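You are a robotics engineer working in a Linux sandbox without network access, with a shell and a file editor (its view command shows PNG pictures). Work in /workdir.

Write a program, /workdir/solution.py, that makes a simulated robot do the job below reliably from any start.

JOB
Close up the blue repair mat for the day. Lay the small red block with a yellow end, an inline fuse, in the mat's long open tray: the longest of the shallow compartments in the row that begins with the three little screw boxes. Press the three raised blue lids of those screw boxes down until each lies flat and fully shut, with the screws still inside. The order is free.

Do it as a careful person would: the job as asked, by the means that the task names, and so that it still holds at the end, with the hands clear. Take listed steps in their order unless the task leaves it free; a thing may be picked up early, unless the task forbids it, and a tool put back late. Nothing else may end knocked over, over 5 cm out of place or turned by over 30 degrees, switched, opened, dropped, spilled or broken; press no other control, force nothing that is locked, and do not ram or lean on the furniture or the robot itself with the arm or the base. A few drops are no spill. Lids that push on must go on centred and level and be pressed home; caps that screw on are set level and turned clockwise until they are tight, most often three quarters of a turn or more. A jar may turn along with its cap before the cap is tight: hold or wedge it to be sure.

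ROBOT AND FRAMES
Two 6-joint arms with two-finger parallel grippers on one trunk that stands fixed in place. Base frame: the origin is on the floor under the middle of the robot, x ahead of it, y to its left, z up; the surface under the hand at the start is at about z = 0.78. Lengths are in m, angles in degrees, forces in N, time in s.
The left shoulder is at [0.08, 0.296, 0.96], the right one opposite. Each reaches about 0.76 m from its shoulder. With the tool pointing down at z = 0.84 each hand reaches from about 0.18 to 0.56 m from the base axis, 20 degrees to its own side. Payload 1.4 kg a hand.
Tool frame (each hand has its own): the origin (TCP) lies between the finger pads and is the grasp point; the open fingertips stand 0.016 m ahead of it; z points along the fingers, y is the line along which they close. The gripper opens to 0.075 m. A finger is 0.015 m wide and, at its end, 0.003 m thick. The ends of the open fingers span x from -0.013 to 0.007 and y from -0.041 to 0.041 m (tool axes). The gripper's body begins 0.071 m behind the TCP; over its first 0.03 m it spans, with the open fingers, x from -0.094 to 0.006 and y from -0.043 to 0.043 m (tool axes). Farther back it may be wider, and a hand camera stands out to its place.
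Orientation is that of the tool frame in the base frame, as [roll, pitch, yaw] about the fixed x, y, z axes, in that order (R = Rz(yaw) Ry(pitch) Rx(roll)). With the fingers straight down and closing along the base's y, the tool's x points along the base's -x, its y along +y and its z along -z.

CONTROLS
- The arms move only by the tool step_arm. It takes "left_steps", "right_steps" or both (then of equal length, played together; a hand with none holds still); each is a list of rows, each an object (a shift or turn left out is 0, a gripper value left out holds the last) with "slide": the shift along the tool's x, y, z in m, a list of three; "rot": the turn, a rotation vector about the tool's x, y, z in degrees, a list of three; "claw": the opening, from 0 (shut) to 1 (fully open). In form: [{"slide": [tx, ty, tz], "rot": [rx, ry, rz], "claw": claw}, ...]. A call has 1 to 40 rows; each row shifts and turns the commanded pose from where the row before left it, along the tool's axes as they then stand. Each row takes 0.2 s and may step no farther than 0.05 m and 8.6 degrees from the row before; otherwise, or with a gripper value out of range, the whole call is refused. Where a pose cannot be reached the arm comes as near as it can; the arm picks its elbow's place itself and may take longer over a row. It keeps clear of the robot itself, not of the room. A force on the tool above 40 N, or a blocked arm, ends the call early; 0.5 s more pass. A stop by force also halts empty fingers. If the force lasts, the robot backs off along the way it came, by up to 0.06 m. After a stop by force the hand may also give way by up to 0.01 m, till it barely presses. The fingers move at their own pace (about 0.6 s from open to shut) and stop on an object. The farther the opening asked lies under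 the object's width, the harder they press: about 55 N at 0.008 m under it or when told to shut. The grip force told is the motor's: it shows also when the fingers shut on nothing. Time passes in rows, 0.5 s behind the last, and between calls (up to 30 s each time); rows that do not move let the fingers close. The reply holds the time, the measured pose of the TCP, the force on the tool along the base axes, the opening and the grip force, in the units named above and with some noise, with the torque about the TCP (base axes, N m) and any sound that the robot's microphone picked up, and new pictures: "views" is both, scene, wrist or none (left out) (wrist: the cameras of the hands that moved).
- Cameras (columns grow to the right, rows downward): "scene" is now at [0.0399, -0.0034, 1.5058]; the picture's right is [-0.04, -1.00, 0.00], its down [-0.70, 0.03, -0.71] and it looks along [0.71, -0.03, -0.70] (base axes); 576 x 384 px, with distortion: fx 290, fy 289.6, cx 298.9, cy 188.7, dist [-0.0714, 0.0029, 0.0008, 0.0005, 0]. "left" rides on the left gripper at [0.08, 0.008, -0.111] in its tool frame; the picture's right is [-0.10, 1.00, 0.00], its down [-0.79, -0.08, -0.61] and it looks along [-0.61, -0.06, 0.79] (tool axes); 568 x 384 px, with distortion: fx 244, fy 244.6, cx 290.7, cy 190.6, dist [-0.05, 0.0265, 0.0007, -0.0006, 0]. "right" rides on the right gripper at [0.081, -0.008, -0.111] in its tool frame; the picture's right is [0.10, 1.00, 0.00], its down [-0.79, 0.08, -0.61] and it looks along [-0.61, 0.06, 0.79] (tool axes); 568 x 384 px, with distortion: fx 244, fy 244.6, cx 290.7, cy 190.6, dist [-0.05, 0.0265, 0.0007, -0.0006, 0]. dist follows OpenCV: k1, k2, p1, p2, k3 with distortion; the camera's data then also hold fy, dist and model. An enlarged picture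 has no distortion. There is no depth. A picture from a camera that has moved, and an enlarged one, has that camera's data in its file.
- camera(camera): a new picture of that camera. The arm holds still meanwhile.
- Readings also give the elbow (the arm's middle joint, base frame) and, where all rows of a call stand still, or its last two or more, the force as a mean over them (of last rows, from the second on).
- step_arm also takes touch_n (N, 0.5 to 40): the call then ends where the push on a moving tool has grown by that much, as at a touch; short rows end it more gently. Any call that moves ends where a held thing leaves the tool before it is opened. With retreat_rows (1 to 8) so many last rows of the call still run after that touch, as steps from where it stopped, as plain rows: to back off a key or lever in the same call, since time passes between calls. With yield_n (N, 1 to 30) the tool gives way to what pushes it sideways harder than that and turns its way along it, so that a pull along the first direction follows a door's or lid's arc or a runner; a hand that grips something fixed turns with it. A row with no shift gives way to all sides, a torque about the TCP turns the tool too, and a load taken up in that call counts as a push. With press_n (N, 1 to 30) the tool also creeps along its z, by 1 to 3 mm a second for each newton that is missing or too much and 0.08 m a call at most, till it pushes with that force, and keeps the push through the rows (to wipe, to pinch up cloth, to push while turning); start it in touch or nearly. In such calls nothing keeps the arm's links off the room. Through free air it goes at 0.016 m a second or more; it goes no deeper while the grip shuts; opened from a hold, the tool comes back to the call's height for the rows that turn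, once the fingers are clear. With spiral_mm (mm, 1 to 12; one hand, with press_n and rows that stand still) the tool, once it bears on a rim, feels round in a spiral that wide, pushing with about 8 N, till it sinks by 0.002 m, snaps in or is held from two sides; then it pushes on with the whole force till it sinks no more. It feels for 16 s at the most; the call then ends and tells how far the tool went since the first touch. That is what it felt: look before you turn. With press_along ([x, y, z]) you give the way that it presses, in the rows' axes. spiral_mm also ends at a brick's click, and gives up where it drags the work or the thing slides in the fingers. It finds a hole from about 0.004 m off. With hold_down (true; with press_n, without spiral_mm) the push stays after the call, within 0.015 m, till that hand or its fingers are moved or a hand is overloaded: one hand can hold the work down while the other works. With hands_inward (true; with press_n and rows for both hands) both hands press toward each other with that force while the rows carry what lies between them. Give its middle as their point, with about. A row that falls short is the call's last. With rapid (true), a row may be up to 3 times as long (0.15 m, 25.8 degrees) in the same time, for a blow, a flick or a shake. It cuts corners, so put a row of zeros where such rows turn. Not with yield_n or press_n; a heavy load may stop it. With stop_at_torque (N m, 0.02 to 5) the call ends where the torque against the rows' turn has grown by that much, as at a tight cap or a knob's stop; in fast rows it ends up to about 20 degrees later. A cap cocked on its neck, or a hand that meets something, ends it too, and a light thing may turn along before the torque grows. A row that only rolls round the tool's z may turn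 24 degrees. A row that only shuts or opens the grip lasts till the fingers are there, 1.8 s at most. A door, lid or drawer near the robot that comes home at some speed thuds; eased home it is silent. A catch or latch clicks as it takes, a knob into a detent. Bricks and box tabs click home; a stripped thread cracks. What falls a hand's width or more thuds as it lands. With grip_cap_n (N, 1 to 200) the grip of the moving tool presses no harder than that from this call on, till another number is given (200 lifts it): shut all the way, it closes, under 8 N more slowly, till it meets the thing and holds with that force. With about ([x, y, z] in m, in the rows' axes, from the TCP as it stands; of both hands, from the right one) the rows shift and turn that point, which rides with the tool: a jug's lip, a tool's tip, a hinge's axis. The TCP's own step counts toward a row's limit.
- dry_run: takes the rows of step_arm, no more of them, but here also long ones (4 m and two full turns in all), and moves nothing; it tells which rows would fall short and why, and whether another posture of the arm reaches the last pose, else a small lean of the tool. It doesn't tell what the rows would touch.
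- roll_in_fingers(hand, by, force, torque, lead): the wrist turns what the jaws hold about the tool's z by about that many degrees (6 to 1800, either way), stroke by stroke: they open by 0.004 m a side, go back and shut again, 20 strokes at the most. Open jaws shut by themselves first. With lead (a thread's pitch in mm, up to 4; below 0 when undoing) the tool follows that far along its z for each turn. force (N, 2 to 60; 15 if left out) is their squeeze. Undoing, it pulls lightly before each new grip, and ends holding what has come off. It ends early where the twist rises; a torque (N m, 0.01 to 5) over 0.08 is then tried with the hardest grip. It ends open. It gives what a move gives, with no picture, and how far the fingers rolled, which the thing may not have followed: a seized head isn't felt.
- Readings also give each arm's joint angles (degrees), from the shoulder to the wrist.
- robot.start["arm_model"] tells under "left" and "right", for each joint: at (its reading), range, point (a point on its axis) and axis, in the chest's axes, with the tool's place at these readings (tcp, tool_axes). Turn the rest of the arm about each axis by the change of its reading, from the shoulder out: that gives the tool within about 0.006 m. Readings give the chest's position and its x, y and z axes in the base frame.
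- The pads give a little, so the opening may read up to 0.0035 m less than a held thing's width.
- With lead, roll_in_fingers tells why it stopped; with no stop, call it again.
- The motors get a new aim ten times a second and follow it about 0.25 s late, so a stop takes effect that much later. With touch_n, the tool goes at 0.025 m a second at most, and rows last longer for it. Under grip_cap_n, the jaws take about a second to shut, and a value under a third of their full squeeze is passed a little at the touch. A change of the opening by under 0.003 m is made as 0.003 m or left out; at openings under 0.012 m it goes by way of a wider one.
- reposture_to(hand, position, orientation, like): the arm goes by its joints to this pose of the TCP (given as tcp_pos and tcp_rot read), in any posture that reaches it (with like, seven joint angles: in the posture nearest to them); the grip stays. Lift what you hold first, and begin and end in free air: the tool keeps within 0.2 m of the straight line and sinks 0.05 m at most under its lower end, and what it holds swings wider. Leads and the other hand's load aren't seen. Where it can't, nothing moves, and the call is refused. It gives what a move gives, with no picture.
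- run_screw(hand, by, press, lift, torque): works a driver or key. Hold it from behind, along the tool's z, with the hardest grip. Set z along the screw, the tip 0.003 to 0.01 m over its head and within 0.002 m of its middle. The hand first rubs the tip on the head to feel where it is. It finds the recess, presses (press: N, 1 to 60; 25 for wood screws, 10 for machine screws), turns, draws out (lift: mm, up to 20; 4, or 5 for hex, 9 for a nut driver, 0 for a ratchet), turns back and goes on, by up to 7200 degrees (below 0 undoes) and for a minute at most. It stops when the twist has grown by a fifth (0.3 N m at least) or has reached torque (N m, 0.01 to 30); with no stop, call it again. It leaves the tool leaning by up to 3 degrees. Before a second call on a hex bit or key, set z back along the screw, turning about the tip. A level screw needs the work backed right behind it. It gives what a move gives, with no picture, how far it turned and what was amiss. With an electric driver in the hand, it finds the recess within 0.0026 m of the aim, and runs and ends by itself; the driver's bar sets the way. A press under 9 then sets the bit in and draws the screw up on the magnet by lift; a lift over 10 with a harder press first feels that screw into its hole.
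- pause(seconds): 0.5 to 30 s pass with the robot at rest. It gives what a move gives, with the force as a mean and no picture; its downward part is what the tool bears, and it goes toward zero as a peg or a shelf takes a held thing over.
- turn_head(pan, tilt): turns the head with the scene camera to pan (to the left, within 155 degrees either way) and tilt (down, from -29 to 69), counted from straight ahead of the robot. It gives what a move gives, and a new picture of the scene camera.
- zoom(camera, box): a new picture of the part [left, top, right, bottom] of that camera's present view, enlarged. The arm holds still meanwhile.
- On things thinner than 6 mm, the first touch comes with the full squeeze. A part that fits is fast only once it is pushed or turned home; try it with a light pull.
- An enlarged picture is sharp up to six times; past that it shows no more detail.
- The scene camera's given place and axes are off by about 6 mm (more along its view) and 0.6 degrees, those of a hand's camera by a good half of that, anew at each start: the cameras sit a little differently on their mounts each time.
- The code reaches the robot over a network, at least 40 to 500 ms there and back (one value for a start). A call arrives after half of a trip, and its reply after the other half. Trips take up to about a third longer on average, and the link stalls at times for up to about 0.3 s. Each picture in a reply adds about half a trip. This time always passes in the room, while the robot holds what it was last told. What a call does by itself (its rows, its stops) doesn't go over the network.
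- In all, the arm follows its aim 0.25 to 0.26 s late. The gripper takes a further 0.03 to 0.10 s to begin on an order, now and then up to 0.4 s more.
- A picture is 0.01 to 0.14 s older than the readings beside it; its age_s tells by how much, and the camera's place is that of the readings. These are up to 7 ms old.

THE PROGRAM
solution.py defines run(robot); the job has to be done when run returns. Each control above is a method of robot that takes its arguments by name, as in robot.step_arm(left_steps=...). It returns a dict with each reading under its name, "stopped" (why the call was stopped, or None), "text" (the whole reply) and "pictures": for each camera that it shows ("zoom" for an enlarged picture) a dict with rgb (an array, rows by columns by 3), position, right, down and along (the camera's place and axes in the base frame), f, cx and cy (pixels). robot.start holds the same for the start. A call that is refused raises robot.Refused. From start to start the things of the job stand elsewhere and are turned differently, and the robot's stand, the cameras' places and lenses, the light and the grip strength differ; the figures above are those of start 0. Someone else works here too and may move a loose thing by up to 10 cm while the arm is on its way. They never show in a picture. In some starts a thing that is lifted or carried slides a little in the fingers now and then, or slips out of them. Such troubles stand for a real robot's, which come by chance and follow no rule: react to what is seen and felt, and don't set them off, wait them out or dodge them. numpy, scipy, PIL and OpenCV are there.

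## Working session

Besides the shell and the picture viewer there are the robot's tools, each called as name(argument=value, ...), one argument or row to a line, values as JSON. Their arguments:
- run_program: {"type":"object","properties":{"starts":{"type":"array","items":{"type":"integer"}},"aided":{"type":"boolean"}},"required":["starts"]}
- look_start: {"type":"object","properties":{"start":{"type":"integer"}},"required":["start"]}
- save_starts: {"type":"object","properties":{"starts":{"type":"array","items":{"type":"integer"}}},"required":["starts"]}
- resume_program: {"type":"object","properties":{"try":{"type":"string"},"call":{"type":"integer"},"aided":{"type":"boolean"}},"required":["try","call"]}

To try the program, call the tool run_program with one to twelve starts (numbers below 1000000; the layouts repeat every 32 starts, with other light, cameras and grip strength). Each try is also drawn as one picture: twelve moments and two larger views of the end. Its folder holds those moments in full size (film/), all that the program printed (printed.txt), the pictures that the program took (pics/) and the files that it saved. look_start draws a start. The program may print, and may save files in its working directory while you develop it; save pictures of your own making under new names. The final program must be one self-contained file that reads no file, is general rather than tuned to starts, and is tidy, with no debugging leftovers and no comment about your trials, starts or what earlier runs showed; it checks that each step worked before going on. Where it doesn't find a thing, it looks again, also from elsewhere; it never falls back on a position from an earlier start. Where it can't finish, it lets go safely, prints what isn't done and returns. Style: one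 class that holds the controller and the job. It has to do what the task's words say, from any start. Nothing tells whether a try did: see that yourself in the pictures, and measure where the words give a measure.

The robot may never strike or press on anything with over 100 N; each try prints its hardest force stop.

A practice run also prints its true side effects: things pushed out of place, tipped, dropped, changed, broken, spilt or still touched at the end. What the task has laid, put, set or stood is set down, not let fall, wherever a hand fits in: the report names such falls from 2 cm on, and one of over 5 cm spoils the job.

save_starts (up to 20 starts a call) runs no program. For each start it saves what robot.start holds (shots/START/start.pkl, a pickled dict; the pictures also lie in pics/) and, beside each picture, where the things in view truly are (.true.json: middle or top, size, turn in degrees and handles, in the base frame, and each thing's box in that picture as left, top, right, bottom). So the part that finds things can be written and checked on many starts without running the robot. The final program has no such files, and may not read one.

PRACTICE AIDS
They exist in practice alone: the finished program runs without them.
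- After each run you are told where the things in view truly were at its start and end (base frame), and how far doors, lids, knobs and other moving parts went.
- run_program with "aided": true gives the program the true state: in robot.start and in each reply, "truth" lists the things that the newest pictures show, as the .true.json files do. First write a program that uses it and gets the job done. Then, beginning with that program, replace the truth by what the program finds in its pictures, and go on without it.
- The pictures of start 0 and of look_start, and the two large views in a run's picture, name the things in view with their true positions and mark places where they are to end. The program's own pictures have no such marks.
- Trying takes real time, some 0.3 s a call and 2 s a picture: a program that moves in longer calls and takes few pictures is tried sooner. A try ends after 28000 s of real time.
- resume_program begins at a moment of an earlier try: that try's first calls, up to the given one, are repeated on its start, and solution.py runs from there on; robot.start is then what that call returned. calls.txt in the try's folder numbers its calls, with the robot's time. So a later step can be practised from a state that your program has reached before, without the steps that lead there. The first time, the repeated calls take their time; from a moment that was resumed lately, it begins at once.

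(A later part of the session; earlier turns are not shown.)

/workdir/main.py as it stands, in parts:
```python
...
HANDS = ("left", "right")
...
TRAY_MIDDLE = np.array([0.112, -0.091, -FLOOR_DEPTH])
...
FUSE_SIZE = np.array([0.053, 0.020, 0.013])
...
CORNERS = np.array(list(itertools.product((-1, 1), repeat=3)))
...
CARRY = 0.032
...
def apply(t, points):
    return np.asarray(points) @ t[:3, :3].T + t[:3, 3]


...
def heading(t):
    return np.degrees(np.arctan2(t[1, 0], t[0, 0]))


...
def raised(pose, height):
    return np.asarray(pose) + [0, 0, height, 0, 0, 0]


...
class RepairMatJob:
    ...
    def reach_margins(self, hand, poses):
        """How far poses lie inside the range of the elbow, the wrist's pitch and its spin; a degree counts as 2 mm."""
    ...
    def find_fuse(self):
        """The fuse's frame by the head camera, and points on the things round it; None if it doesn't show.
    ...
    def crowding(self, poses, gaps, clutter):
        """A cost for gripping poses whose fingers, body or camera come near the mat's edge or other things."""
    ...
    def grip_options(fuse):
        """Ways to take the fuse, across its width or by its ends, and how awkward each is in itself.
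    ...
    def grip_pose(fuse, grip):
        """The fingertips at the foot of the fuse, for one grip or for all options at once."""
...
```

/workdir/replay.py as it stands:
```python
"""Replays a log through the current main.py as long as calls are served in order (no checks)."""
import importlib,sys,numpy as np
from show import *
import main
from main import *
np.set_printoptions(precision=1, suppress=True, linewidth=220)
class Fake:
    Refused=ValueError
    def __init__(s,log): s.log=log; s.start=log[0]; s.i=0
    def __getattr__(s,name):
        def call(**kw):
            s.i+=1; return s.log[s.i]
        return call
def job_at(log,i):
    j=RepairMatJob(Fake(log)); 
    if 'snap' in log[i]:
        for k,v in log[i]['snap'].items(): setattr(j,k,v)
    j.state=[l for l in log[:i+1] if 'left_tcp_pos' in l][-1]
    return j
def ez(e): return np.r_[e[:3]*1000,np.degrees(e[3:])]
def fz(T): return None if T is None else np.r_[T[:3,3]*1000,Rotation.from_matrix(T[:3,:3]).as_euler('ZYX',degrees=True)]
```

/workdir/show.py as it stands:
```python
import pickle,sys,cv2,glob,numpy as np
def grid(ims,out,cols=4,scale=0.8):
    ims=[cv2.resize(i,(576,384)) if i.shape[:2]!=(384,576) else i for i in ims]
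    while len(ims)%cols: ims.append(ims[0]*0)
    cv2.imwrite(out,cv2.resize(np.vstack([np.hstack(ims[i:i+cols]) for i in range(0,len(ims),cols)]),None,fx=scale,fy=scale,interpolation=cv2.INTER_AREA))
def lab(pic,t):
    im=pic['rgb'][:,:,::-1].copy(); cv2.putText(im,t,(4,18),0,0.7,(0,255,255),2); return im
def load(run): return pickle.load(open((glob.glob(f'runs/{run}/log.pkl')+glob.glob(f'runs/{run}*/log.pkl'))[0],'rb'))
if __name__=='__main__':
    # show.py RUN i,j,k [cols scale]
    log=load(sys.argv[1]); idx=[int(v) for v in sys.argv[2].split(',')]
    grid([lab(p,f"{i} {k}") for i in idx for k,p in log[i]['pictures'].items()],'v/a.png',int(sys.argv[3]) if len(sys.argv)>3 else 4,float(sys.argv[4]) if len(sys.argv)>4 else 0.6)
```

```bash
cd /workdir && cat > q1.py <<'E'
from show import *
log=load('010_start58')
last=None
for i,l in enumerate(log):
    for t in l.get('truth',[]) or []:
        if 'motor' in t['name'] or 'prop' in t['name']:
            key=(t['name'],t.get('now'))
            if i<8 or i>66: print(i,l['call'],t['name'],t.get('now'),t.get('centre'),t.get('size'),t.get('yaw')) if (i in (0,4,68,71,74,75,76,77,78,79,80,81,82,83,84,85,86,88,90,92,93,94,95,96,97,99,139,141)) else None
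print([t['name'] for t in log[0]['truth']])
for t in log[0]['truth']: print(t)
E
python3 q1.py; python3 show.py 010_start58 68,74,77,78,81,82,85,99 4 0.7
```

```text
0 start clockwise spare propeller None [0.572, 0.419, 0.784] [0.107, 0.111, 0.008] -40.0
0 start anticlockwise propeller None [0.698, 0.25, 0.812] [0.104, 0.113, 0.008] -90.0
0 start front right motor -0.0 [0.701, 0.238, 0.799] None None
0 start propeller nut None [0.704, 0.059, 0.818] [0.009, 0.008, 0.007] -90.0
0 start clockwise propeller None [0.711, 0.068, 0.812] [0.108, 0.11, 0.008] -90.0
0 start front left motor -0.0 [0.704, 0.059, 0.799] None None
0 start propeller tray None [0.577, -0.4, 0.789] [0.15, 0.136, 0.018] -90.0
4 zoom clockwise spare propeller None [0.572, 0.419, 0.784] [0.107, 0.111, 0.008] -40.0
4 zoom propeller tray None [0.577, -0.4, 0.789] [0.15, 0.136, 0.018] -90.0
68 zoom clockwise spare propeller None [0.572, 0.419, 0.784] [0.107, 0.111, 0.008] -40.0
68 zoom propeller tray None [0.577, -0.4, 0.789] [0.15, 0.136, 0.018] -90.0
71 camera propeller nut None [0.704, 0.059, 0.818] [0.009, 0.008, 0.007] -90.0
71 camera clockwise propeller None [0.711, 0.068, 0.812] [0.108, 0.11, 0.008] -90.0
71 camera front left motor -0.0 [0.704, 0.059, 0.799] None None
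71 camera anticlockwise propeller None [0.698, 0.25, 0.812] [0.104, 0.113, 0.008] -90.0
71 camera front right motor -0.0 [0.701, 0.238, 0.799] None None
71 camera propeller tray None [0.577, -0.4, 0.789] [0.15, 0.136, 0.018] -90.0
71 camera clockwise spare propeller None [0.572, 0.419, 0.784] [0.107, 0.111, 0.008] -40.0
71 camera anticlockwise propeller None [0.848, 0.058, 0.812] [0.108, 0.107, 0.008] -90.0
71 camera rear left motor -0.0 [0.838, 0.062, 0.799] None None
74 camera propeller nut None [0.704, 0.059, 0.818] [0.009, 0.008, 0.007] -90.0
74 camera clockwise propeller None [0.711, 0.068, 0.812] [0.108, 0.11, 0.008] -90.0
74 camera front left motor -0.0 [0.704, 0.059, 0.799] None None
74 camera anticlockwise propeller None [0.698, 0.25, 0.812] [0.104, 0.113, 0.008] -90.0
74 camera front right motor -0.0 [0.701, 0.238, 0.799] None None
74 camera propeller tray None [0.577, -0.4, 0.789] [0.15, 0.136, 0.018] -90.0
74 camera anticlockwise propeller None [0.848, 0.058, 0.812] [0.108, 0.107, 0.008] -90.0
74 camera propeller nut None [0.838, 0.062, 0.818] [0.009, 0.008, 0.007] -90.0
74 camera rear left motor -0.0 [0.838, 0.062, 0.799] None None
75 step_arm propeller nut None [0.704, 0.059, 0.818] [0.009, 0.008, 0.007] -90.0
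75 step_arm clockwise propeller None [0.711, 0.068, 0.812] [0.108, 0.11, 0.008] -90.0
75 step_arm front left motor -0.0 [0.704, 0.059, 0.799] None None
75 step_arm propeller nut None [0.838, 0.062, 0.818] [0.009, 0.008, 0.007] -90.0
75 step_arm anticlockwise propeller None [0.848, 0.058, 0.812] [0.108, 0.107, 0.008] -90.0
75 step_arm rear left motor -0.0 [0.838, 0.062, 0.799] None None
75 step_arm anticlockwise propeller None [0.698, 0.25, 0.812] [0.104, 0.113, 0.008] -90.0
75 step_arm front right motor -0.0 [0.701, 0.238, 0.799] None None
76 pause propeller nut None [0.704, 0.059, 0.818] [0.009, 0.008, 0.007] -90.0
76 pause clockwise propeller None [0.711, 0.068, 0.812] [0.108, 0.11, 0.008] -90.0
76 pause front left motor -0.0 [0.704, 0.059, 0.799] None None
76 pause propeller nut None [0.838, 0.062, 0.818] [0.009, 0.008, 0.007] -90.0
76 pause anticlockwise propeller None [0.848, 0.058, 0.812] [0.108, 0.107, 0.008] -90.0
76 pause rear left motor -0.0 [0.838, 0.062, 0.799] None None
76 pause anticlockwise propeller None [0.698, 0.25, 0.812] [0.104, 0.113, 0.008] -90.0
76 pause front right motor -0.0 [0.701, 0.238, 0.799] None None
77 camera propeller nut None [0.704, 0.059, 0.818] [0.009, 0.008, 0.007] -90.0
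77 camera clockwise propeller None [0.711, 0.068, 0.812] [0.108, 0.11, 0.008] -90.0
77 camera front left motor -0.0 [0.704, 0.059, 0.799] None None
77 camera propeller nut None [0.838, 0.062, 0.818] [0.009, 0.008, 0.007] -90.0
77 camera anticlockwise propeller None [0.848, 0.058, 0.812] [0.108, 0.107, 0.008] -90.0
77 camera rear left motor -0.0 [0.838, 0.062, 0.799] None None
77 camera anticlockwise propeller None [0.698, 0.25, 0.812] [0.104, 0.113, 0.008] -90.0
77 camera front right motor -0.0 [0.701, 0.238, 0.799] None None
78 zoom propeller nut None [0.704, 0.059, 0.818] [0.009, 0.008, 0.007] -90.0
78 zoom clockwise propeller None [0.711, 0.068, 0.812] [0.108, 0.11, 0.008] -90.0
78 zoom front left motor -0.0 [0.704, 0.059, 0.799] None None
78 zoom propeller nut None [0.838, 0.062, 0.818] [0.009, 0.008, 0.007] -90.0
78 zoom anticlockwise propeller None [0.848, 0.058, 0.812] [0.108, 0.107, 0.008] -90.0
78 zoom rear left motor -0.0 [0.838, 0.062, 0.799] None None
78 zoom anticlockwise propeller None [0.698, 0.25, 0.812] [0.104, 0.113, 0.008] -90.0
78 zoom front right motor -0.0 [0.701, 0.238, 0.799] None None
79 step_arm propeller nut None [0.704, 0.059, 0.818] [0.009, 0.008, 0.007] -90.0
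79 step_arm clockwise propeller None [0.711, 0.068, 0.812] [0.108, 0.11, 0.008] -90.0
79 step_arm front left motor -0.0 [0.704, 0.059, 0.799] None None
79 step_arm anticlockwise propeller None [0.848, 0.058, 0.812] [0.108, 0.107, 0.008] -90.0
79 step_arm propeller nut None [0.838, 0.062, 0.818] [0.009, 0.008, 0.007] -90.0
79 step_arm rear left motor -0.0 [0.838, 0.062, 0.799] None None
79 step_arm anticlockwise propeller None [0.698, 0.25, 0.812] [0.104, 0.113, 0.008] -90.0
79 step_arm front right motor -0.0 [0.701, 0.238, 0.799] None None
80 pause propeller nut None [0.704, 0.059, 0.818] [0.009, 0.008, 0.007] -90.0
80 pause clockwise propeller None [0.711, 0.068, 0.812] [0.108, 0.11, 0.008] -90.0
80 pause front left motor -0.0 [0.704, 0.059, 0.799] None None
80 pause anticlockwise propeller None [0.848, 0.058, 0.812] [0.108, 0.107, 0.008] -90.0
80 pause propeller nut None [0.838, 0.062, 0.818] [0.009, 0.008, 0.007] -90.0
80 pause rear left motor -0.0 [0.838, 0.062, 0.799] None None
80 pause anticlockwise propeller None [0.698, 0.25, 0.812] [0.104, 0.113, 0.008] -90.0
80 pause front right motor -0.0 [0.701, 0.238, 0.799] None None
81 camera propeller nut None [0.704, 0.059, 0.818] [0.009, 0.008, 0.007] -90.0
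81 camera clockwise propeller None [0.711, 0.068, 0.812] [0.108, 0.11, 0.008] -90.0
81 camera front left motor -0.0 [0.704, 0.059, 0.799] None None
81 camera anticlockwise propeller None [0.848, 0.058, 0.812] [0.108, 0.107, 0.008] -90.0
81 camera propeller nut None [0.838, 0.062, 0.818] [0.009, 0.008, 0.007] -90.0
81 camera rear left motor -0.0 [0.838, 0.062, 0.799] None None
81 camera anticlockwise propeller None [0.698, 0.25, 0.812] [0.104, 0.113, 0.008] -90.0
81 camera front right motor -0.0 [0.701, 0.238, 0.799] None None
82 zoom propeller nut None [0.704, 0.059, 0.818] [0.009, 0.008, 0.007] -90.0
82 zoom clockwise propeller None [0.711, 0.068, 0.812] [0.108, 0.11, 0.008] -90.0
82 zoom front left motor -0.0 [0.704, 0.059, 0.799] None None
82 zoom anticlockwise propeller None [0.848, 0.058, 0.812] [0.108, 0.107, 0.008] -90.0
82 zoom propeller nut None [0.838, 0.062, 0.818] [0.009, 0.008, 0.007] -90.0
82 zoom rear left motor -0.0 [0.838, 0.062, 0.799] None None
82 zoom anticlockwise propeller None [0.698, 0.25, 0.812] [0.104, 0.113, 0.008] -90.0
82 zoom front right motor -0.0 [0.701, 0.238, 0.799] None None
83 step_arm propeller nut None [0.704, 0.059, 0.818] [0.009, 0.008, 0.007] -90.0
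83 step_arm clockwise propeller None [0.711, 0.068, 0.812] [0.108, 0.11, 0.008] -90.0
83 step_arm front left motor -0.0 [0.704, 0.059, 0.799] None None
83 step_arm anticlockwise propeller None [0.848, 0.058, 0.812] [0.108, 0.107, 0.008] -90.0
83 step_arm propeller nut None [0.838, 0.062, 0.818] [0.009, 0.008, 0.007] -90.0
83 step_arm rear left motor -0.0 [0.838, 0.062, 0.799] None None
83 step_arm anticlockwise propeller None [0.698, 0.25, 0.812] [0.104, 0.113, 0.008] -90.0
83 step_arm front right motor -0.0 [0.701, 0.238, 0.799] None None
84 pause propeller nut None [0.704, 0.059, 0.818] [0.009, 0.008, 0.007] -90.0
84 pause clockwise propeller None [0.711, 0.068, 0.812] [0.108, 0.11, 0.008] -90.0
84 pause front left motor -0.0 [0.704, 0.059, 0.799] None None
84 pause anticlockwise propeller None [0.848, 0.058, 0.812] [0.108, 0.107, 0.008] -90.0
84 pause propeller nut None [0.838, 0.062, 0.818] [0.009, 0.008, 0.007] -90.0
84 pause rear left motor -0.0 [0.838, 0.062, 0.799] None None
84 pause anticlockwise propeller None [0.698, 0.25, 0.812] [0.104, 0.113, 0.008] -90.0
84 pause front right motor -0.0 [0.701, 0.238, 0.799] None None
85 camera propeller nut None [0.704, 0.059, 0.818] [0.009, 0.008, 0.007] -90.0
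85 camera clockwise propeller None [0.711, 0.068, 0.812] [0.108, 0.11, 0.008] -90.0
85 camera front left motor -0.0 [0.704, 0.059, 0.799] None None
85 camera anticlockwise propeller None [0.848, 0.058, 0.812] [0.108, 0.107, 0.008] -90.0
85 camera propeller nut None [0.838, 0.062, 0.818] [0.009, 0.008, 0.007] -90.0
85 camera rear left motor -0.0 [0.838, 0.062, 0.799] None None
85 camera anticlockwise propeller None [0.698, 0.25, 0.812] [0.104, 0.113, 0.008] -90.0
85 camera front right motor -0.0 [0.701, 0.238, 0.799] None None
86 step_arm clockwise propeller None [0.711, 0.068, 0.812] [0.108, 0.11, 0.008] -91.0
86 step_arm propeller nut None [0.704, 0.059, 0.818] [0.009, 0.008, 0.007] -91.0
86 step_arm front left motor -1.3 [0.704, 0.059, 0.799] None None
86 step_arm anticlockwise propeller None [0.848, 0.058, 0.812] [0.108, 0.107, 0.008] -90.0
86 step_arm propeller nut None [0.838, 0.062, 0.818] [0.009, 0.008, 0.007] -90.0
86 step_arm rear left motor -0.0 [0.838, 0.062, 0.799] None None
86 step_arm anticlockwise propeller None [0.698, 0.25, 0.812] [0.104, 0.113, 0.008] -90.0
86 step_arm front right motor -0.0 [0.701, 0.238, 0.799] None None
88 step_arm clockwise propeller None [0.712, 0.067, 0.812] [0.108, 0.11, 0.008] -95.0
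88 step_arm front left motor -4.9 [0.704, 0.059, 0.799] None None
88 step_arm propeller nut None [0.704, 0.059, 0.818] [0.009, 0.008, 0.007] -95.0
88 step_arm anticlockwise propeller None [0.848, 0.058, 0.812] [0.108, 0.107, 0.008] -90.0
88 step_arm rear left motor -0.0 [0.838, 0.062, 0.799] None None
88 step_arm propeller nut None [0.838, 0.062, 0.818] [0.009, 0.008, 0.007] -90.0
88 step_arm anticlockwise propeller None [0.698, 0.25, 0.812] [0.104, 0.113, 0.008] -90.0
88 step_arm front right motor -0.0 [0.701, 0.238, 0.799] None None
90 step_arm clockwise propeller None [0.712, 0.067, 0.812] [0.108, 0.11, 0.008] -96.0
90 step_arm front left motor -6.2 [0.704, 0.059, 0.799] None None
90 step_arm propeller nut None [0.704, 0.059, 0.818] [0.009, 0.008, 0.007] -96.0
90 step_arm anticlockwise propeller None [0.848, 0.058, 0.812] [0.108, 0.107, 0.008] -90.0
90 step_arm rear left motor -0.0 [0.838, 0.062, 0.799] None None
90 step_arm propeller nut None [0.838, 0.062, 0.818] [0.009, 0.008, 0.007] -90.0
90 step_arm anticlockwise propeller None [0.698, 0.25, 0.812] [0.104, 0.113, 0.008] -90.0
90 step_arm front right motor -0.0 [0.701, 0.238, 0.799] None None
92 step_arm front left motor -21.4 [0.704, 0.059, 0.799] None None
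92 step_arm clockwise propeller None [0.714, 0.064, 0.812] [0.108, 0.11, 0.008] -111.0
92 step_arm propeller nut None [0.704, 0.059, 0.818] [0.009, 0.008, 0.007] -111.0
92 step_arm anticlockwise propeller None [0.848, 0.058, 0.812] [0.108, 0.107, 0.008] -90.0
92 step_arm rear left motor 0.0 [0.838, 0.062, 0.799] None None
92 step_arm propeller nut None [0.838, 0.062, 0.818] [0.009, 0.008, 0.007] -90.0
92 step_arm front right motor -0.0 [0.701, 0.238, 0.799] None None
92 step_arm anticlockwise propeller None [0.698, 0.25, 0.812] [0.104, 0.113, 0.008] -90.0
93 step_arm front left motor -21.4 [0.704, 0.059, 0.799] None None
93 step_arm clockwise propeller None [0.714, 0.064, 0.812] [0.108, 0.11, 0.008] -111.0
93 step_arm propeller nut None [0.704, 0.059, 0.818] [0.009, 0.008, 0.007] -111.0
93 step_arm anticlockwise propeller None [0.848, 0.058, 0.812] [0.108, 0.107, 0.008] -90.0
93 step_arm rear left motor 0.0 [0.838, 0.062, 0.799] None None
93 step_arm propeller nut None [0.838, 0.062, 0.818] [0.009, 0.008, 0.007] -90.0
93 step_arm front right motor -0.0 [0.701, 0.238, 0.799] None None
93 step_arm anticlockwise propeller None [0.698, 0.25, 0.812] [0.104, 0.113, 0.008] -90.0
94 step_arm front left motor -21.4 [0.704, 0.059, 0.799] None None
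94 step_arm clockwise propeller None [0.714, 0.064, 0.812] [0.108, 0.11, 0.008] -111.0
94 step_arm propeller nut None [0.704, 0.059, 0.818] [0.009, 0.008, 0.007] -111.0
94 step_arm anticlockwise propeller None [0.848, 0.058, 0.812] [0.108, 0.107, 0.008] -90.0
94 step_arm rear left motor 0.0 [0.838, 0.062, 0.799] None None
94 step_arm propeller nut None [0.838, 0.062, 0.818] [0.009, 0.008, 0.007] -90.0
94 step_arm front right motor -0.0 [0.701, 0.238, 0.799] None None
94 step_arm anticlockwise propeller None [0.698, 0.25, 0.812] [0.104, 0.113, 0.008] -90.0
95 step_arm clockwise propeller None [0.714, 0.064, 0.812] [0.108, 0.11, 0.008] -111.0
95 step_arm propeller nut None [0.704, 0.059, 0.818] [0.009, 0.008, 0.007] -111.0
95 step_arm front left motor -21.4 [0.704, 0.059, 0.799] None None
95 step_arm anticlockwise propeller None [0.848, 0.058, 0.812] [0.108, 0.107, 0.008] -90.0
95 step_arm propeller nut None [0.838, 0.062, 0.818] [0.009, 0.008, 0.007] -90.0
95 step_arm rear left motor 0.0 [0.838, 0.062, 0.799] None None
95 step_arm anticlockwise propeller None [0.698, 0.25, 0.812] [0.104, 0.113, 0.008] -90.0
95 step_arm front right motor -0.0 [0.701, 0.238, 0.799] None None
96 step_arm propeller nut None [0.704, 0.059, 0.818] [0.009, 0.008, 0.007] -111.0
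96 step_arm clockwise propeller None [0.714, 0.064, 0.812] [0.108, 0.11, 0.008] -111.0
96 step_arm front left motor -21.4 [0.704, 0.059, 0.799] None None
96 step_arm anticlockwise propeller None [0.848, 0.058, 0.812] [0.108, 0.107, 0.008] -90.0
96 step_arm propeller nut None [0.838, 0.062, 0.818] [0.009, 0.008, 0.007] -90.0
96 step_arm rear left motor 0.0 [0.838, 0.062, 0.799] None None
96 step_arm anticlockwise propeller None [0.698, 0.25, 0.812] [0.104, 0.113, 0.008] -90.0
96 step_arm front right motor -0.0 [0.701, 0.238, 0.799] None None
97 step_arm propeller nut None [0.704, 0.059, 0.818] [0.009, 0.008, 0.007] -111.0
97 step_arm clockwise propeller None [0.714, 0.064, 0.812] [0.108, 0.11, 0.008] -111.0
97 step_arm front left motor -21.4 [0.704, 0.059, 0.799] None None
97 step_arm propeller tray None [0.577, -0.4, 0.789] [0.15, 0.136, 0.018] -90.0
97 step_arm anticlockwise propeller None [0.848, 0.058, 0.812] [0.108, 0.107, 0.008] -90.0
97 step_arm propeller nut None [0.838, 0.062, 0.818] [0.009, 0.008, 0.007] -90.0
97 step_arm rear left motor 0.0 [0.838, 0.062, 0.799] None None
97 step_arm anticlockwise propeller None [0.698, 0.25, 0.812] [0.104, 0.113, 0.008] -90.0
97 step_arm front right motor -0.0 [0.701, 0.238, 0.799] None None
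99 camera propeller nut None [0.704, 0.059, 0.818] [0.009, 0.008, 0.007] -111.0
99 camera clockwise propeller None [0.714, 0.064, 0.812] [0.108, 0.11, 0.008] -111.0
99 camera front left motor -21.4 [0.704, 0.059, 0.799] None None
99 camera propeller tray None [0.577, -0.4, 0.789] [0.15, 0.136, 0.018] -90.0
99 camera anticlockwise propeller None [0.848, 0.058, 0.812] [0.108, 0.107, 0.008] -90.0
99 camera rear left motor 0.0 [0.838, 0.062, 0.799] None None
99 camera anticlockwise propeller None [0.698, 0.25, 0.812] [0.104, 0.113, 0.008] -90.0
99 camera front right motor -0.0 [0.701, 0.238, 0.799] None None
139 zoom clockwise spare propeller None [0.572, 0.419, 0.784] [0.107, 0.111, 0.008] -40.0
139 zoom propeller tray None [0.577, -0.4, 0.789] [0.15, 0.136, 0.018] -90.0
141 zoom clockwise spare propeller None [0.572, 0.419, 0.784] [0.107, 0.111, 0.008] -40.0
141 zoom propeller tray None [0.577, -0.4, 0.789] [0.15, 0.136, 0.018] -90.0
['inline fuse', 'long mat tray', 'first screw box lid', 'second screw box lid', 'third screw box lid', 'silicone repair mat', 'clockwise spare propeller', 'anticlockwise propeller', 'front right motor', 'propeller nut', 'clockwise propeller', 'front left motor', 'propeller tray']
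{'name': 'inline fuse', 'centre': [0.658, -0.012, 0.786], 'size': [0.053, 0.02, 0.013], 'yaw': 116.0, 'tilt': 0, 'foot_top_z': [0.78, 0.793]}
{'name': 'long mat tray', 'top': [0.497, -0.089, 0.783], 'size': [0.11, 0.048], 'yaw': -90.0}
{'name': 'first screw box lid', 'centre': [0.524, 0.178, 0.815], 'handles': [[0.514, 0.178, 0.842]], 'moves': 'turns', 'axis': [0.0, 1.0, 0.0], 'pivot': [0.534, 0.178, 0.79], 'now': 70.0, 'shut_open': [0.0, 150.0]}
{'name': 'second screw box lid', 'centre': [0.524, 0.138, 0.815], 'handles': [[0.514, 0.138, 0.842]], 'moves': 'turns', 'axis': [0.0, 1.0, 0.0], 'pivot': [0.534, 0.138, 0.79], 'now': 70.0, 'shut_open': [0.0, 150.0]}
{'name': 'third screw box lid', 'centre': [0.524, 0.097, 0.815], 'handles': [[0.514, 0.097, 0.842]], 'moves': 'turns', 'axis': [0.0, 1.0, 0.0], 'pivot': [0.534, 0.097, 0.79], 'now': 70.0, 'shut_open': [0.0, 150.0]}
{'name': 'silicone repair mat', 'centre': [0.385, 0.0, 0.784], 'size': [0.45, 0.3, 0.009], 'yaw': -90.0, 'tilt': 0, 'foot_top_z': [0.78, 0.789]}
{'name': 'clockwise spare propeller', 'centre': [0.572, 0.419, 0.784], 'size': [0.107, 0.111, 0.008], 'yaw': -40.0, 'tilt': 0, 'foot_top_z': [0.78, 0.788]}
{'name': 'anticlockwise propeller', 'centre': [0.698, 0.25, 0.812], 'size': [0.104, 0.113, 0.008], 'yaw': -90.0, 'tilt': 0, 'foot_top_z': [0.808, 0.816]}
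{'name': 'front right motor', 'centre': [0.701, 0.238, 0.799], 'moves': 'turns', 'axis': [0.0, 0.0, 1.0], 'pivot': [0.701, 0.238, 0.792], 'now': -0.0, 'shut_open': [0.0, 360.0]}
{'name': 'propeller nut', 'centre': [0.704, 0.059, 0.818], 'size': [0.009, 0.008, 0.007], 'yaw': -90.0, 'tilt': 0, 'foot_top_z': [0.814, 0.822]}
{'name': 'clockwise propeller', 'centre': [0.711, 0.068, 0.812], 'size': [0.108, 0.11, 0.008], 'yaw': -90.0, 'tilt': 0, 'foot_top_z': [0.808, 0.816]}
{'name': 'front left motor', 'centre': [0.704, 0.059, 0.799], 'moves': 'turns', 'axis': [0.0, 0.0, 1.0], 'pivot': [0.704, 0.059, 0.792], 'now': -0.0, 'shut_open': [0.0, 360.0]}
{'name': 'propeller tray', 'centre': [0.577, -0.4, 0.789], 'size': [0.15, 0.136, 0.018], 'yaw': -90.0, 'tilt': 0, 'foot_top_z': [0.78, 0.798]}
```

View /workdir/v/a.png

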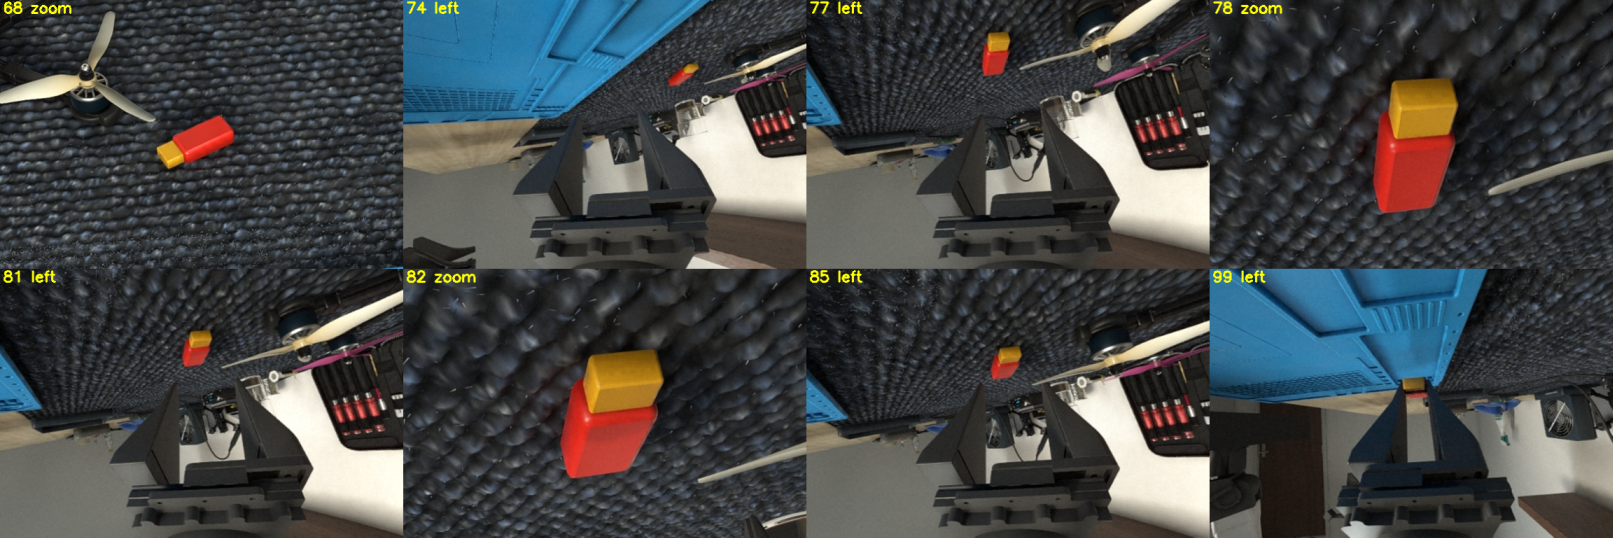

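```bash
cd /workdir && cat t3.py; cat > q2.py <<'E'
from replay import *
log=load('010_start58')
j=job_at(log,67); j.robot.i=67
j.scene=log[65]['pictures']['scene']
fuse,cl=j.find_fuse()
print(fz(fuse),len(cl))
import matplotlib; matplotlib.use('Agg')
E
python3 q2.py; python3 -c "import matplotlib; print(matplotlib.__version__)"
```

```text
import pickle,types,time
from main import *
from kin import truth
np.set_printoptions(precision=1,suppress=True,linewidth=200)
for s in range(32):
    st=pickle.load(open(f'shots/{s}/start.pkl','rb')); T=truth(s); f=T['inline fuse']
    j=RepairMatJob(types.SimpleNamespace(start=st)); j.mat=level_frame([*T['silicone repair mat']['centre'][:2],0.789],0)
    F=level_frame(f['centre'],f['yaw'])
    t=time.time(); p=j.plan_grip(F,np.zeros((0,2))); g=j.grip_pose(F,p)
    print(s,f['centre'][:2],f['yaw'],p['hand'][0],g[3:],'turn',p['turn'],p['skew'],'along',round(p['along']*1000),p['lay_yaw'],round(p['gap'],3),'m',j.reach_margins(p['hand'],g[None]).ravel()*1000,j.lid_stance([0,1,2]),round(time.time()-t,1))
[661.2   2.3 786.5 116.   -0.3  -0. ] 2888Traceback (most recent call last):
  File "/workdir/q2.py", line 7, in <module>
    import matplotlib; matplotlib.use('Agg')
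    ^^^^^^^^^^^^^^^^^
ModuleNotFoundError: No module named 'matplotlib'
Traceback (most recent call last):
  File "<string>", line 1, in <module>
    import matplotlib; print(matplotlib.__version__)
    ^^^^^^^^^^^^^^^^^
ModuleNotFoundError: No module named 'matplotlib'
```

```bash
cd /workdir && cat > q2.py <<'E'
from replay import *
log=load('010_start58')
j=job_at(log,67); j.robot.i=67
j.scene=log[65]['pictures']['scene']
fuse,cl=j.find_fuse()
self=j
options = self.grip_options(fuse)
grips = self.grip_pose(fuse, options)
crowd=self.crowding(grips, options["gap"], cl)
cost = options["cost"] + crowd
rows=[]
for hand, side in itertools.product(HANDS, (90, -90)):
    lays = grips * [0, 0, 0, 0, 1, 0]
    lays[:, :3] = apply(self.mat, TRAY_MIDDLE)
    lays[:, 3] = np.where(options["by_ends"], 0, side) + heading(self.mat)
    M=np.array([self.reach_margins(hand, poses) for poses in (grips, raised(grips, CARRY), raised((grips + lays) / 2, CARRY), raised(lays, CARRY), lays)])
    margin = M.min((0,1))
    total = cost + 7 * np.clip(1 - margin / 0.022, 0, None) ** 2 + np.abs(grips - lays)[:, 3] / 400
    for be in (0,1):
        t=total+1000*(options['by_ends']!=be)+1000*(margin<-0.004)
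        i=t.argmin()
        print(hand,side,'ends',be,'total %.1f own %.1f crowd %.1f margin %.1f'%(t[i],options['cost'][i],crowd[i],margin[i]*1000),{k:round(float(v[i]),3) for k,v in options.items()},grips[i,3:],M[:,:,i].min(0)*1000)
im=np.zeros((700,700,3),np.uint8)
def px(p): return (int(350-(p[1]-fuse[1,3])*3500),int(350-(p[0]-fuse[0,3])*3500))
n=len(cl)
for p in cl: cv2.circle(im,px(p),1,(200,200,200),-1)
for c in apply(fuse,CORNERS*FUSE_SIZE/2): cv2.circle(im,px(c),3,(0,0,255),-1)
cv2.circle(im,px(apply(fuse,[0.02,0,0])),8,(0,255,255),-1)
cv2.imwrite('v/a.png',im)
E
python3 q2.py; python3 t3.py
```

```text
left 90 ends 0 total 1059.9 own 6.7 crowd 8.3 margin -33.7 {'turn': 0.0, 'skew': -8.0, 'pitch': -20.0, 'roll': -12.0, 'by_ends': 0.0, 'size': 0.02, 'along': -0.004, 'gap': 0.038, 'cost': 6.701} [108. -20. -12.] [-31.7  57.9 -33.7]
left 90 ends 1 total 1128.9 own 9.4 crowd 4.4 margin -67.2 {'turn': 270.0, 'skew': 0.0, 'pitch': 46.0, 'roll': 0.0, 'by_ends': 1.0, 'size': 0.053, 'along': 0.0, 'gap': 0.067, 'cost': 9.374} [26. 46.  0.] [-67.2  66.8 134.3]
left -90 ends 0 total 22.8 own 10.6 crowd 9.0 margin 7.2 {'turn': 180.0, 'skew': 8.0, 'pitch': 46.0, 'roll': 12.0, 'by_ends': 0.0, 'size': 0.02, 'along': 0.007, 'gap': 0.05, 'cost': 10.557} [-56.  46.  12.] [  7.2 120.7 144.3]
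left -90 ends 1 total 1022.8 own 10.6 crowd 9.0 margin 7.2 {'turn': 180.0, 'skew': 8.0, 'pitch': 46.0, 'roll': 12.0, 'by_ends': 0.0, 'size': 0.02, 'along': 0.007, 'gap': 0.05, 'cost': 10.557} [-56.  46.  12.] [  7.2 120.7 144.3]
right 90 ends 0 total 1063.8 own 14.9 crowd 6.7 margin -32.1 {'turn': 0.0, 'skew': -32.0, 'pitch': 46.0, 'roll': -12.0, 'by_ends': 0.0, 'size': 0.02, 'along': -0.004, 'gap': 0.056, 'cost': 14.863} [ 84.  46. -12.] [-32.1  80.9  98.1]
right 90 ends 1 total 1024.2 own 9.4 crowd 4.4 margin -4.8 {'turn': 270.0, 'skew': 0.0, 'pitch': 46.0, 'roll': 0.0, 'by_ends': 1.0, 'size': 0.053, 'along': 0.0, 'gap': 0.067, 'cost': 9.374} [26. 46.  0.] [ -4.8 122.6 188. ]
right -90 ends 0 total 1086.9 own 11.0 crowd 4.3 margin -48.4 {'turn': 180.0, 'skew': -32.0, 'pitch': -20.0, 'roll': 12.0, 'by_ends': 0.0, 'size': 0.02, 'along': -0.004, 'gap': 0.056, 'cost': 10.968} [-96. -20.  12.] [-48.4  47.4  -4.6]
right -90 ends 1 total 1024.2 own 9.4 crowd 4.4 margin -4.8 {'turn': 270.0, 'skew': 0.0, 'pitch': 46.0, 'roll': 0.0, 'by_ends': 1.0, 'size': 0.053, 'along': 0.0, 'gap': 0.067, 'cost': 9.374} [26. 46.  0.] [ -4.8 122.6 188. ]
0 [0.567, 0.047] 144.0 l [-36.  30.   0.] turn 180.0 0.0 along -4 -90.0 0.046 m [ 33.1 116.8 218. ] ('left', 12) 0.6
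1 [0.536, -0.221] 102.0 r [102.   0.   0.] turn 0.0 0.0 along -4 90.0 0.046 m [33.4 55.4 60.3] ('left', 14) 0.6
2 [0.597, -0.073] -39.0 r [-31.  34.   8.] turn 0.0 8.0 along -4 90.0 0.05 m [ 25.5 107.6 135.9] ('left', 32) 0.6
3 [0.571, -0.211] 90.0 r [-98.  -2.   4.] turn 180.0 -8.0 along -4 -90.0 0.05 m [28.9 62.2 31.2] ('left', 14) 0.5
4 [0.53, -0.099] 107.0 r [-73.   0.   4.] turn 180.0 0.0 along -4 -90.0 0.046 m [25.6 59.4 54.5] ('left', 14) 0.5
5 [0.602, -0.09] 80.0 r [72. 32. -8.] turn 0.0 -8.0 along -4 90.0 0.05 m [ 25.6 107.1 141.9] ('left', 14) 0.5
6 [0.606, -0.132] -30.0 r [-30.  32.   4.] turn 0.0 0.0 along -4 90.0 0.046 m [ 26.2 102.9 145.8] ('left', 12) 0.6
7 [0.58, -0.236] -2.0 r [-2. 18.  0.] turn 0.0 0.0 along -4 90.0 0.046 m [ 31.   89.  218.3] ('left', 22) 0.6
8 [0.509, -0.335] -95.0 r [85. -2.  0.] turn 180.0 0.0 along 7 90.0 0.046 m [62.6 68.2 68. ] ('left', 22) 0.5
9 [0.582, -0.275] 76.0 r [-104.   -4.    4.] turn 180.0 0.0 along -4 -90.0 0.046 m [26.4 61.9 34.5] ('left', 24) 0.5
10 [0.616, -0.171] 15.0 r [15. 28.  0.] turn 0.0 0.0 along -4 90.0 0.046 m [ 29.7 111.1 232.3] ('left', 22) 0.5
11 [0.563, -0.16] 176.0 r [-4. 20.  0.] turn 180.0 0.0 along -4 90.0 0.046 m [ 32.2  92.1 198. ] ('left', 12) 0.5
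12 [0.531, -0.011] -48.0 l [-48.  30.   0.] turn 0.0 0.0 along -4 -90.0 0.046 m [ 41.4 119.6 207.9] ('left', 12) 0.5
13 [0.614, -0.173] -1.0 r [-1. 28.  0.] turn 0.0 0.0 along -4 90.0 0.046 m [ 29.2 109.1 209. ] ('left', 12) 0.5
14 [0.629, -0.232] -23.0 r [-23.  32.   0.] turn 0.0 0.0 along -4 90.0 0.046 m [ 30.4 111.6 178.1] ('left', 14) 0.5
15 [0.552, -0.079] 136.0 r [136.  -2.  -8.] turn 0.0 0.0 along -4 90.0 0.046 m [27.3 69.6 19.9] ('left', 12) 0.5
16 [0.57, 0.002] 67.0 r [59. 34. -4.] turn 0.0 -8.0 along -4 90.0 0.05 m [ 28.5 120.5 184.6] ('left', 12) 0.5
17 [0.636, -0.182] 23.0 r [23. 32.  0.] turn 0.0 0.0 along -4 90.0 0.046 m [ 27.7 118.2 214.3] ('left', 12) 0.5
18 [0.591, -0.224] 27.0 r [27. 20.  0.] turn 0.0 0.0 along -4 90.0 0.046 m [ 25.3  88.5 198.8] ('left', 24) 0.5
19 [0.634, -0.201] 134.0 r [-30.  34.   4.] turn 180.0 16.0 along -4 90.0 0.055 m [ 24.5 111.7 163. ] ('left', 22) 0.5
20 [0.538, -0.204] -113.0 r [67. 12.  0.] turn 180.0 0.0 along -4 90.0 0.046 m [ 30.7  66.6 127.9] ('left', 14) 0.5
21 [0.603, -0.133] -126.0 r [54. 30. -4.] turn 180.0 0.0 along -4 90.0 0.046 m [ 26.6 106.9 167.6] ('left', 22) 0.5
22 [0.579, -0.193] 114.0 r [122.  -6.  -4.] turn 0.0 8.0 along -4 90.0 0.05 m [24.  62.6 25.9] ('left', 22) 0.6
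23 [0.581, -0.103] 168.0 r [-12.  30.   0.] turn 180.0 0.0 along -4 90.0 0.046 m [ 30.1 105.7 172.6] ('left', 22) 0.5
24 [0.524, -0.163] 71.0 r [71.  8.  0.] turn 0.0 0.0 along -4 90.0 0.046 m [ 28.9  61.5 130.3] ('left', 14) 0.5
25 [0.56, -0.017] -74.0 r [16. 30.  0.] turn 90.0 0.0 along 0 0.0 0.075 m [ 28.  113.2 210.2] ('left', 14) 0.5
26 [0.658, -0.012] 116.0 r [26. 46.  0.] turn 270.0 0.0 along 0 0.0 0.075 m [  7.3 141.6 235.5] ('left', 20) 0.6
27 [0.639, -0.033] -123.0 r [49. 42. -4.] turn 180.0 -8.0 along 7 90.0 0.05 m [ 18.9 135.3 195.2] ('left', 12) 0.5
28 [0.518, -0.071] 113.0 r [-67.   0.   4.] turn 180.0 0.0 along -4 -90.0 0.046 m [22.7 57.8 59.7] ('left', 14) 0.5
29 [0.639, -0.148] 140.0 r [-32.  36.   8.] turn 180.0 8.0 along 7 90.0 0.05 m [ 25.3 116.9 151.5] ('left', 22) 0.6
30 [0.559, -0.057] 138.0 r [138. -10.  -8.] turn 0.0 0.0 along -4 90.0 0.046 m [23.  73.8 21.6] ('left', 22) 0.6
31 [0.615, -0.203] -121.0 r [59. 32. -4.] turn 180.0 0.0 along -4 90.0 0.046 m [ 27.  102.1 142.7] ('left', 32) 0.6
```

View /workdir/v/a.png

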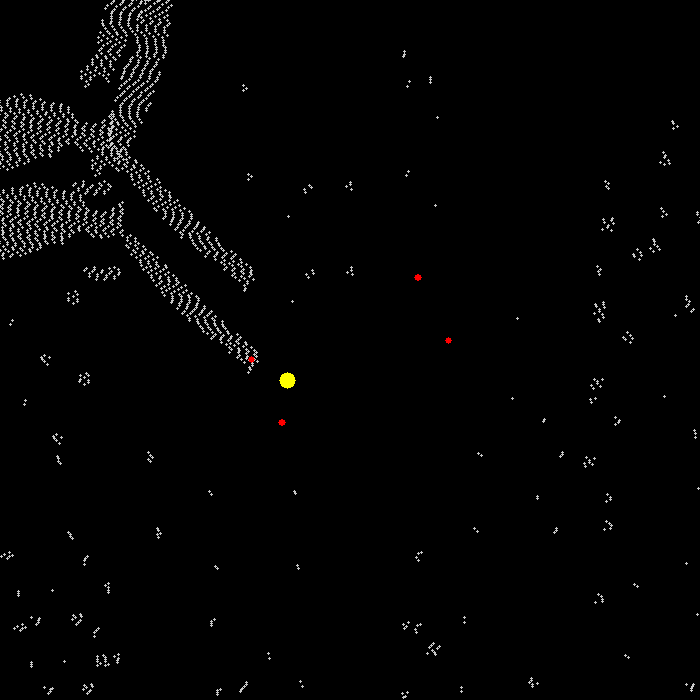

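```bash
cd /workdir && ls runs | tr '\n' ' '; cat > moved.py <<'E'
import glob,pickle,sys,numpy as np
for d in sorted(glob.glob('runs/*')):
    if d<'runs/'+(sys.argv[1] if len(sys.argv)>1 else '000'): continue
    try: log=pickle.load(open(d+'/log.pkl','rb'))
    except Exception: continue
    seq=[]
    for i,l in enumerate(log):
        held=any(l.get(h+'_finger_force',0)>20 and l.get(h+'_finger_gap',0)>0.005 for h in('left','right'))
        if held: break
        for t in l.get('truth',[]) or []:
            if t['name']=='inline fuse':
                c=(*t['centre'],t['yaw'],t['tilt'])
                if not seq or np.hypot(c[0]-seq[-1][1][0],c[1]-seq[-1][1][1])>0.002: seq.append((i,c))
    if len(seq)>1:
        m=[t for t in log[0]['truth'] if 'silicone' in t['name']][0]['centre']
        a,b=seq[0][1],seq[-1][1]
        print(d,'mat',m[:2],a,'->',b,'dist %.3f'%np.hypot(a[0]-b[0],a[1]-b[1]),'shoulder %.3f'%min(np.hypot(b[0]-0.08,b[1]-s) for s in(.296,-.296)),'edge %.3f'%(b[0]-m[0]-0.15))
E
python3 moved.py; cat runs/010_start61/printed.txt runs/010_start62/printed.txt
```

```text
003_start4 004_start1 004_start2 004_start6 005_start6 006_start4 007_start4 008_start0 008_start2 008_start26 008_start8 009_start33 009_start35 009_start37 009_start39 009_start41 009_start44 009_start47 009_start51 009_start57 009_start59 010_start34 010_start37 010_start58 010_start59 010_start61 010_start62 runs/008_start2 mat [0.385, -0.1] (0.597, -0.073, 0.786, -39.0, 0) -> (0.579, -0.133, 0.786, -42.0, 0) dist 0.063 shoulder 0.525 edge 0.044
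runs/009_start35 mat [0.335, -0.05] (0.571, -0.211, 0.786, 90.0, 0) -> (0.527, -0.176, 0.786, 90.0, 0) dist 0.056 shoulder 0.463 edge 0.042
runs/009_start37 mat [0.335, -0.05] (0.602, -0.09, 0.786, 80.0, 0) -> (0.641, -0.051, 0.786, 66.0, 0) dist 0.055 shoulder 0.612 edge 0.156
runs/009_start51 mat [0.335, -0.1] (0.634, -0.201, 0.786, 134.0, 0) -> (0.59, -0.283, 0.786, 133.0, 0) dist 0.093 shoulder 0.510 edge 0.105
runs/009_start59 mat [0.335, 0.0] (0.639, -0.034, 0.786, -123.0, 0) -> (0.629, -0.029, 0.786, -138.0, 0) dist 0.011 shoulder 0.610 edge 0.144
runs/010_start61 mat [0.335, -0.1] (0.639, -0.148, 0.786, 140.0, 0) -> (0.695, -0.128, 0.786, 132.0, 0) dist 0.059 shoulder 0.638 edge 0.210
runs/010_start62 mat [0.335, -0.1] (0.559, -0.057, 0.786, 138.0, 0) -> (0.588, 0.012, 0.786, 133.0, 0) dist 0.075 shoulder 0.582 edge 0.103
Looking again: the hand's camera doesn't find the fuse
Done: the lids are shut and the fuse lies in the tray.
Looking again: the hand's camera doesn't find the fuse
Done: the lids are shut and the fuse lies in the tray.
```

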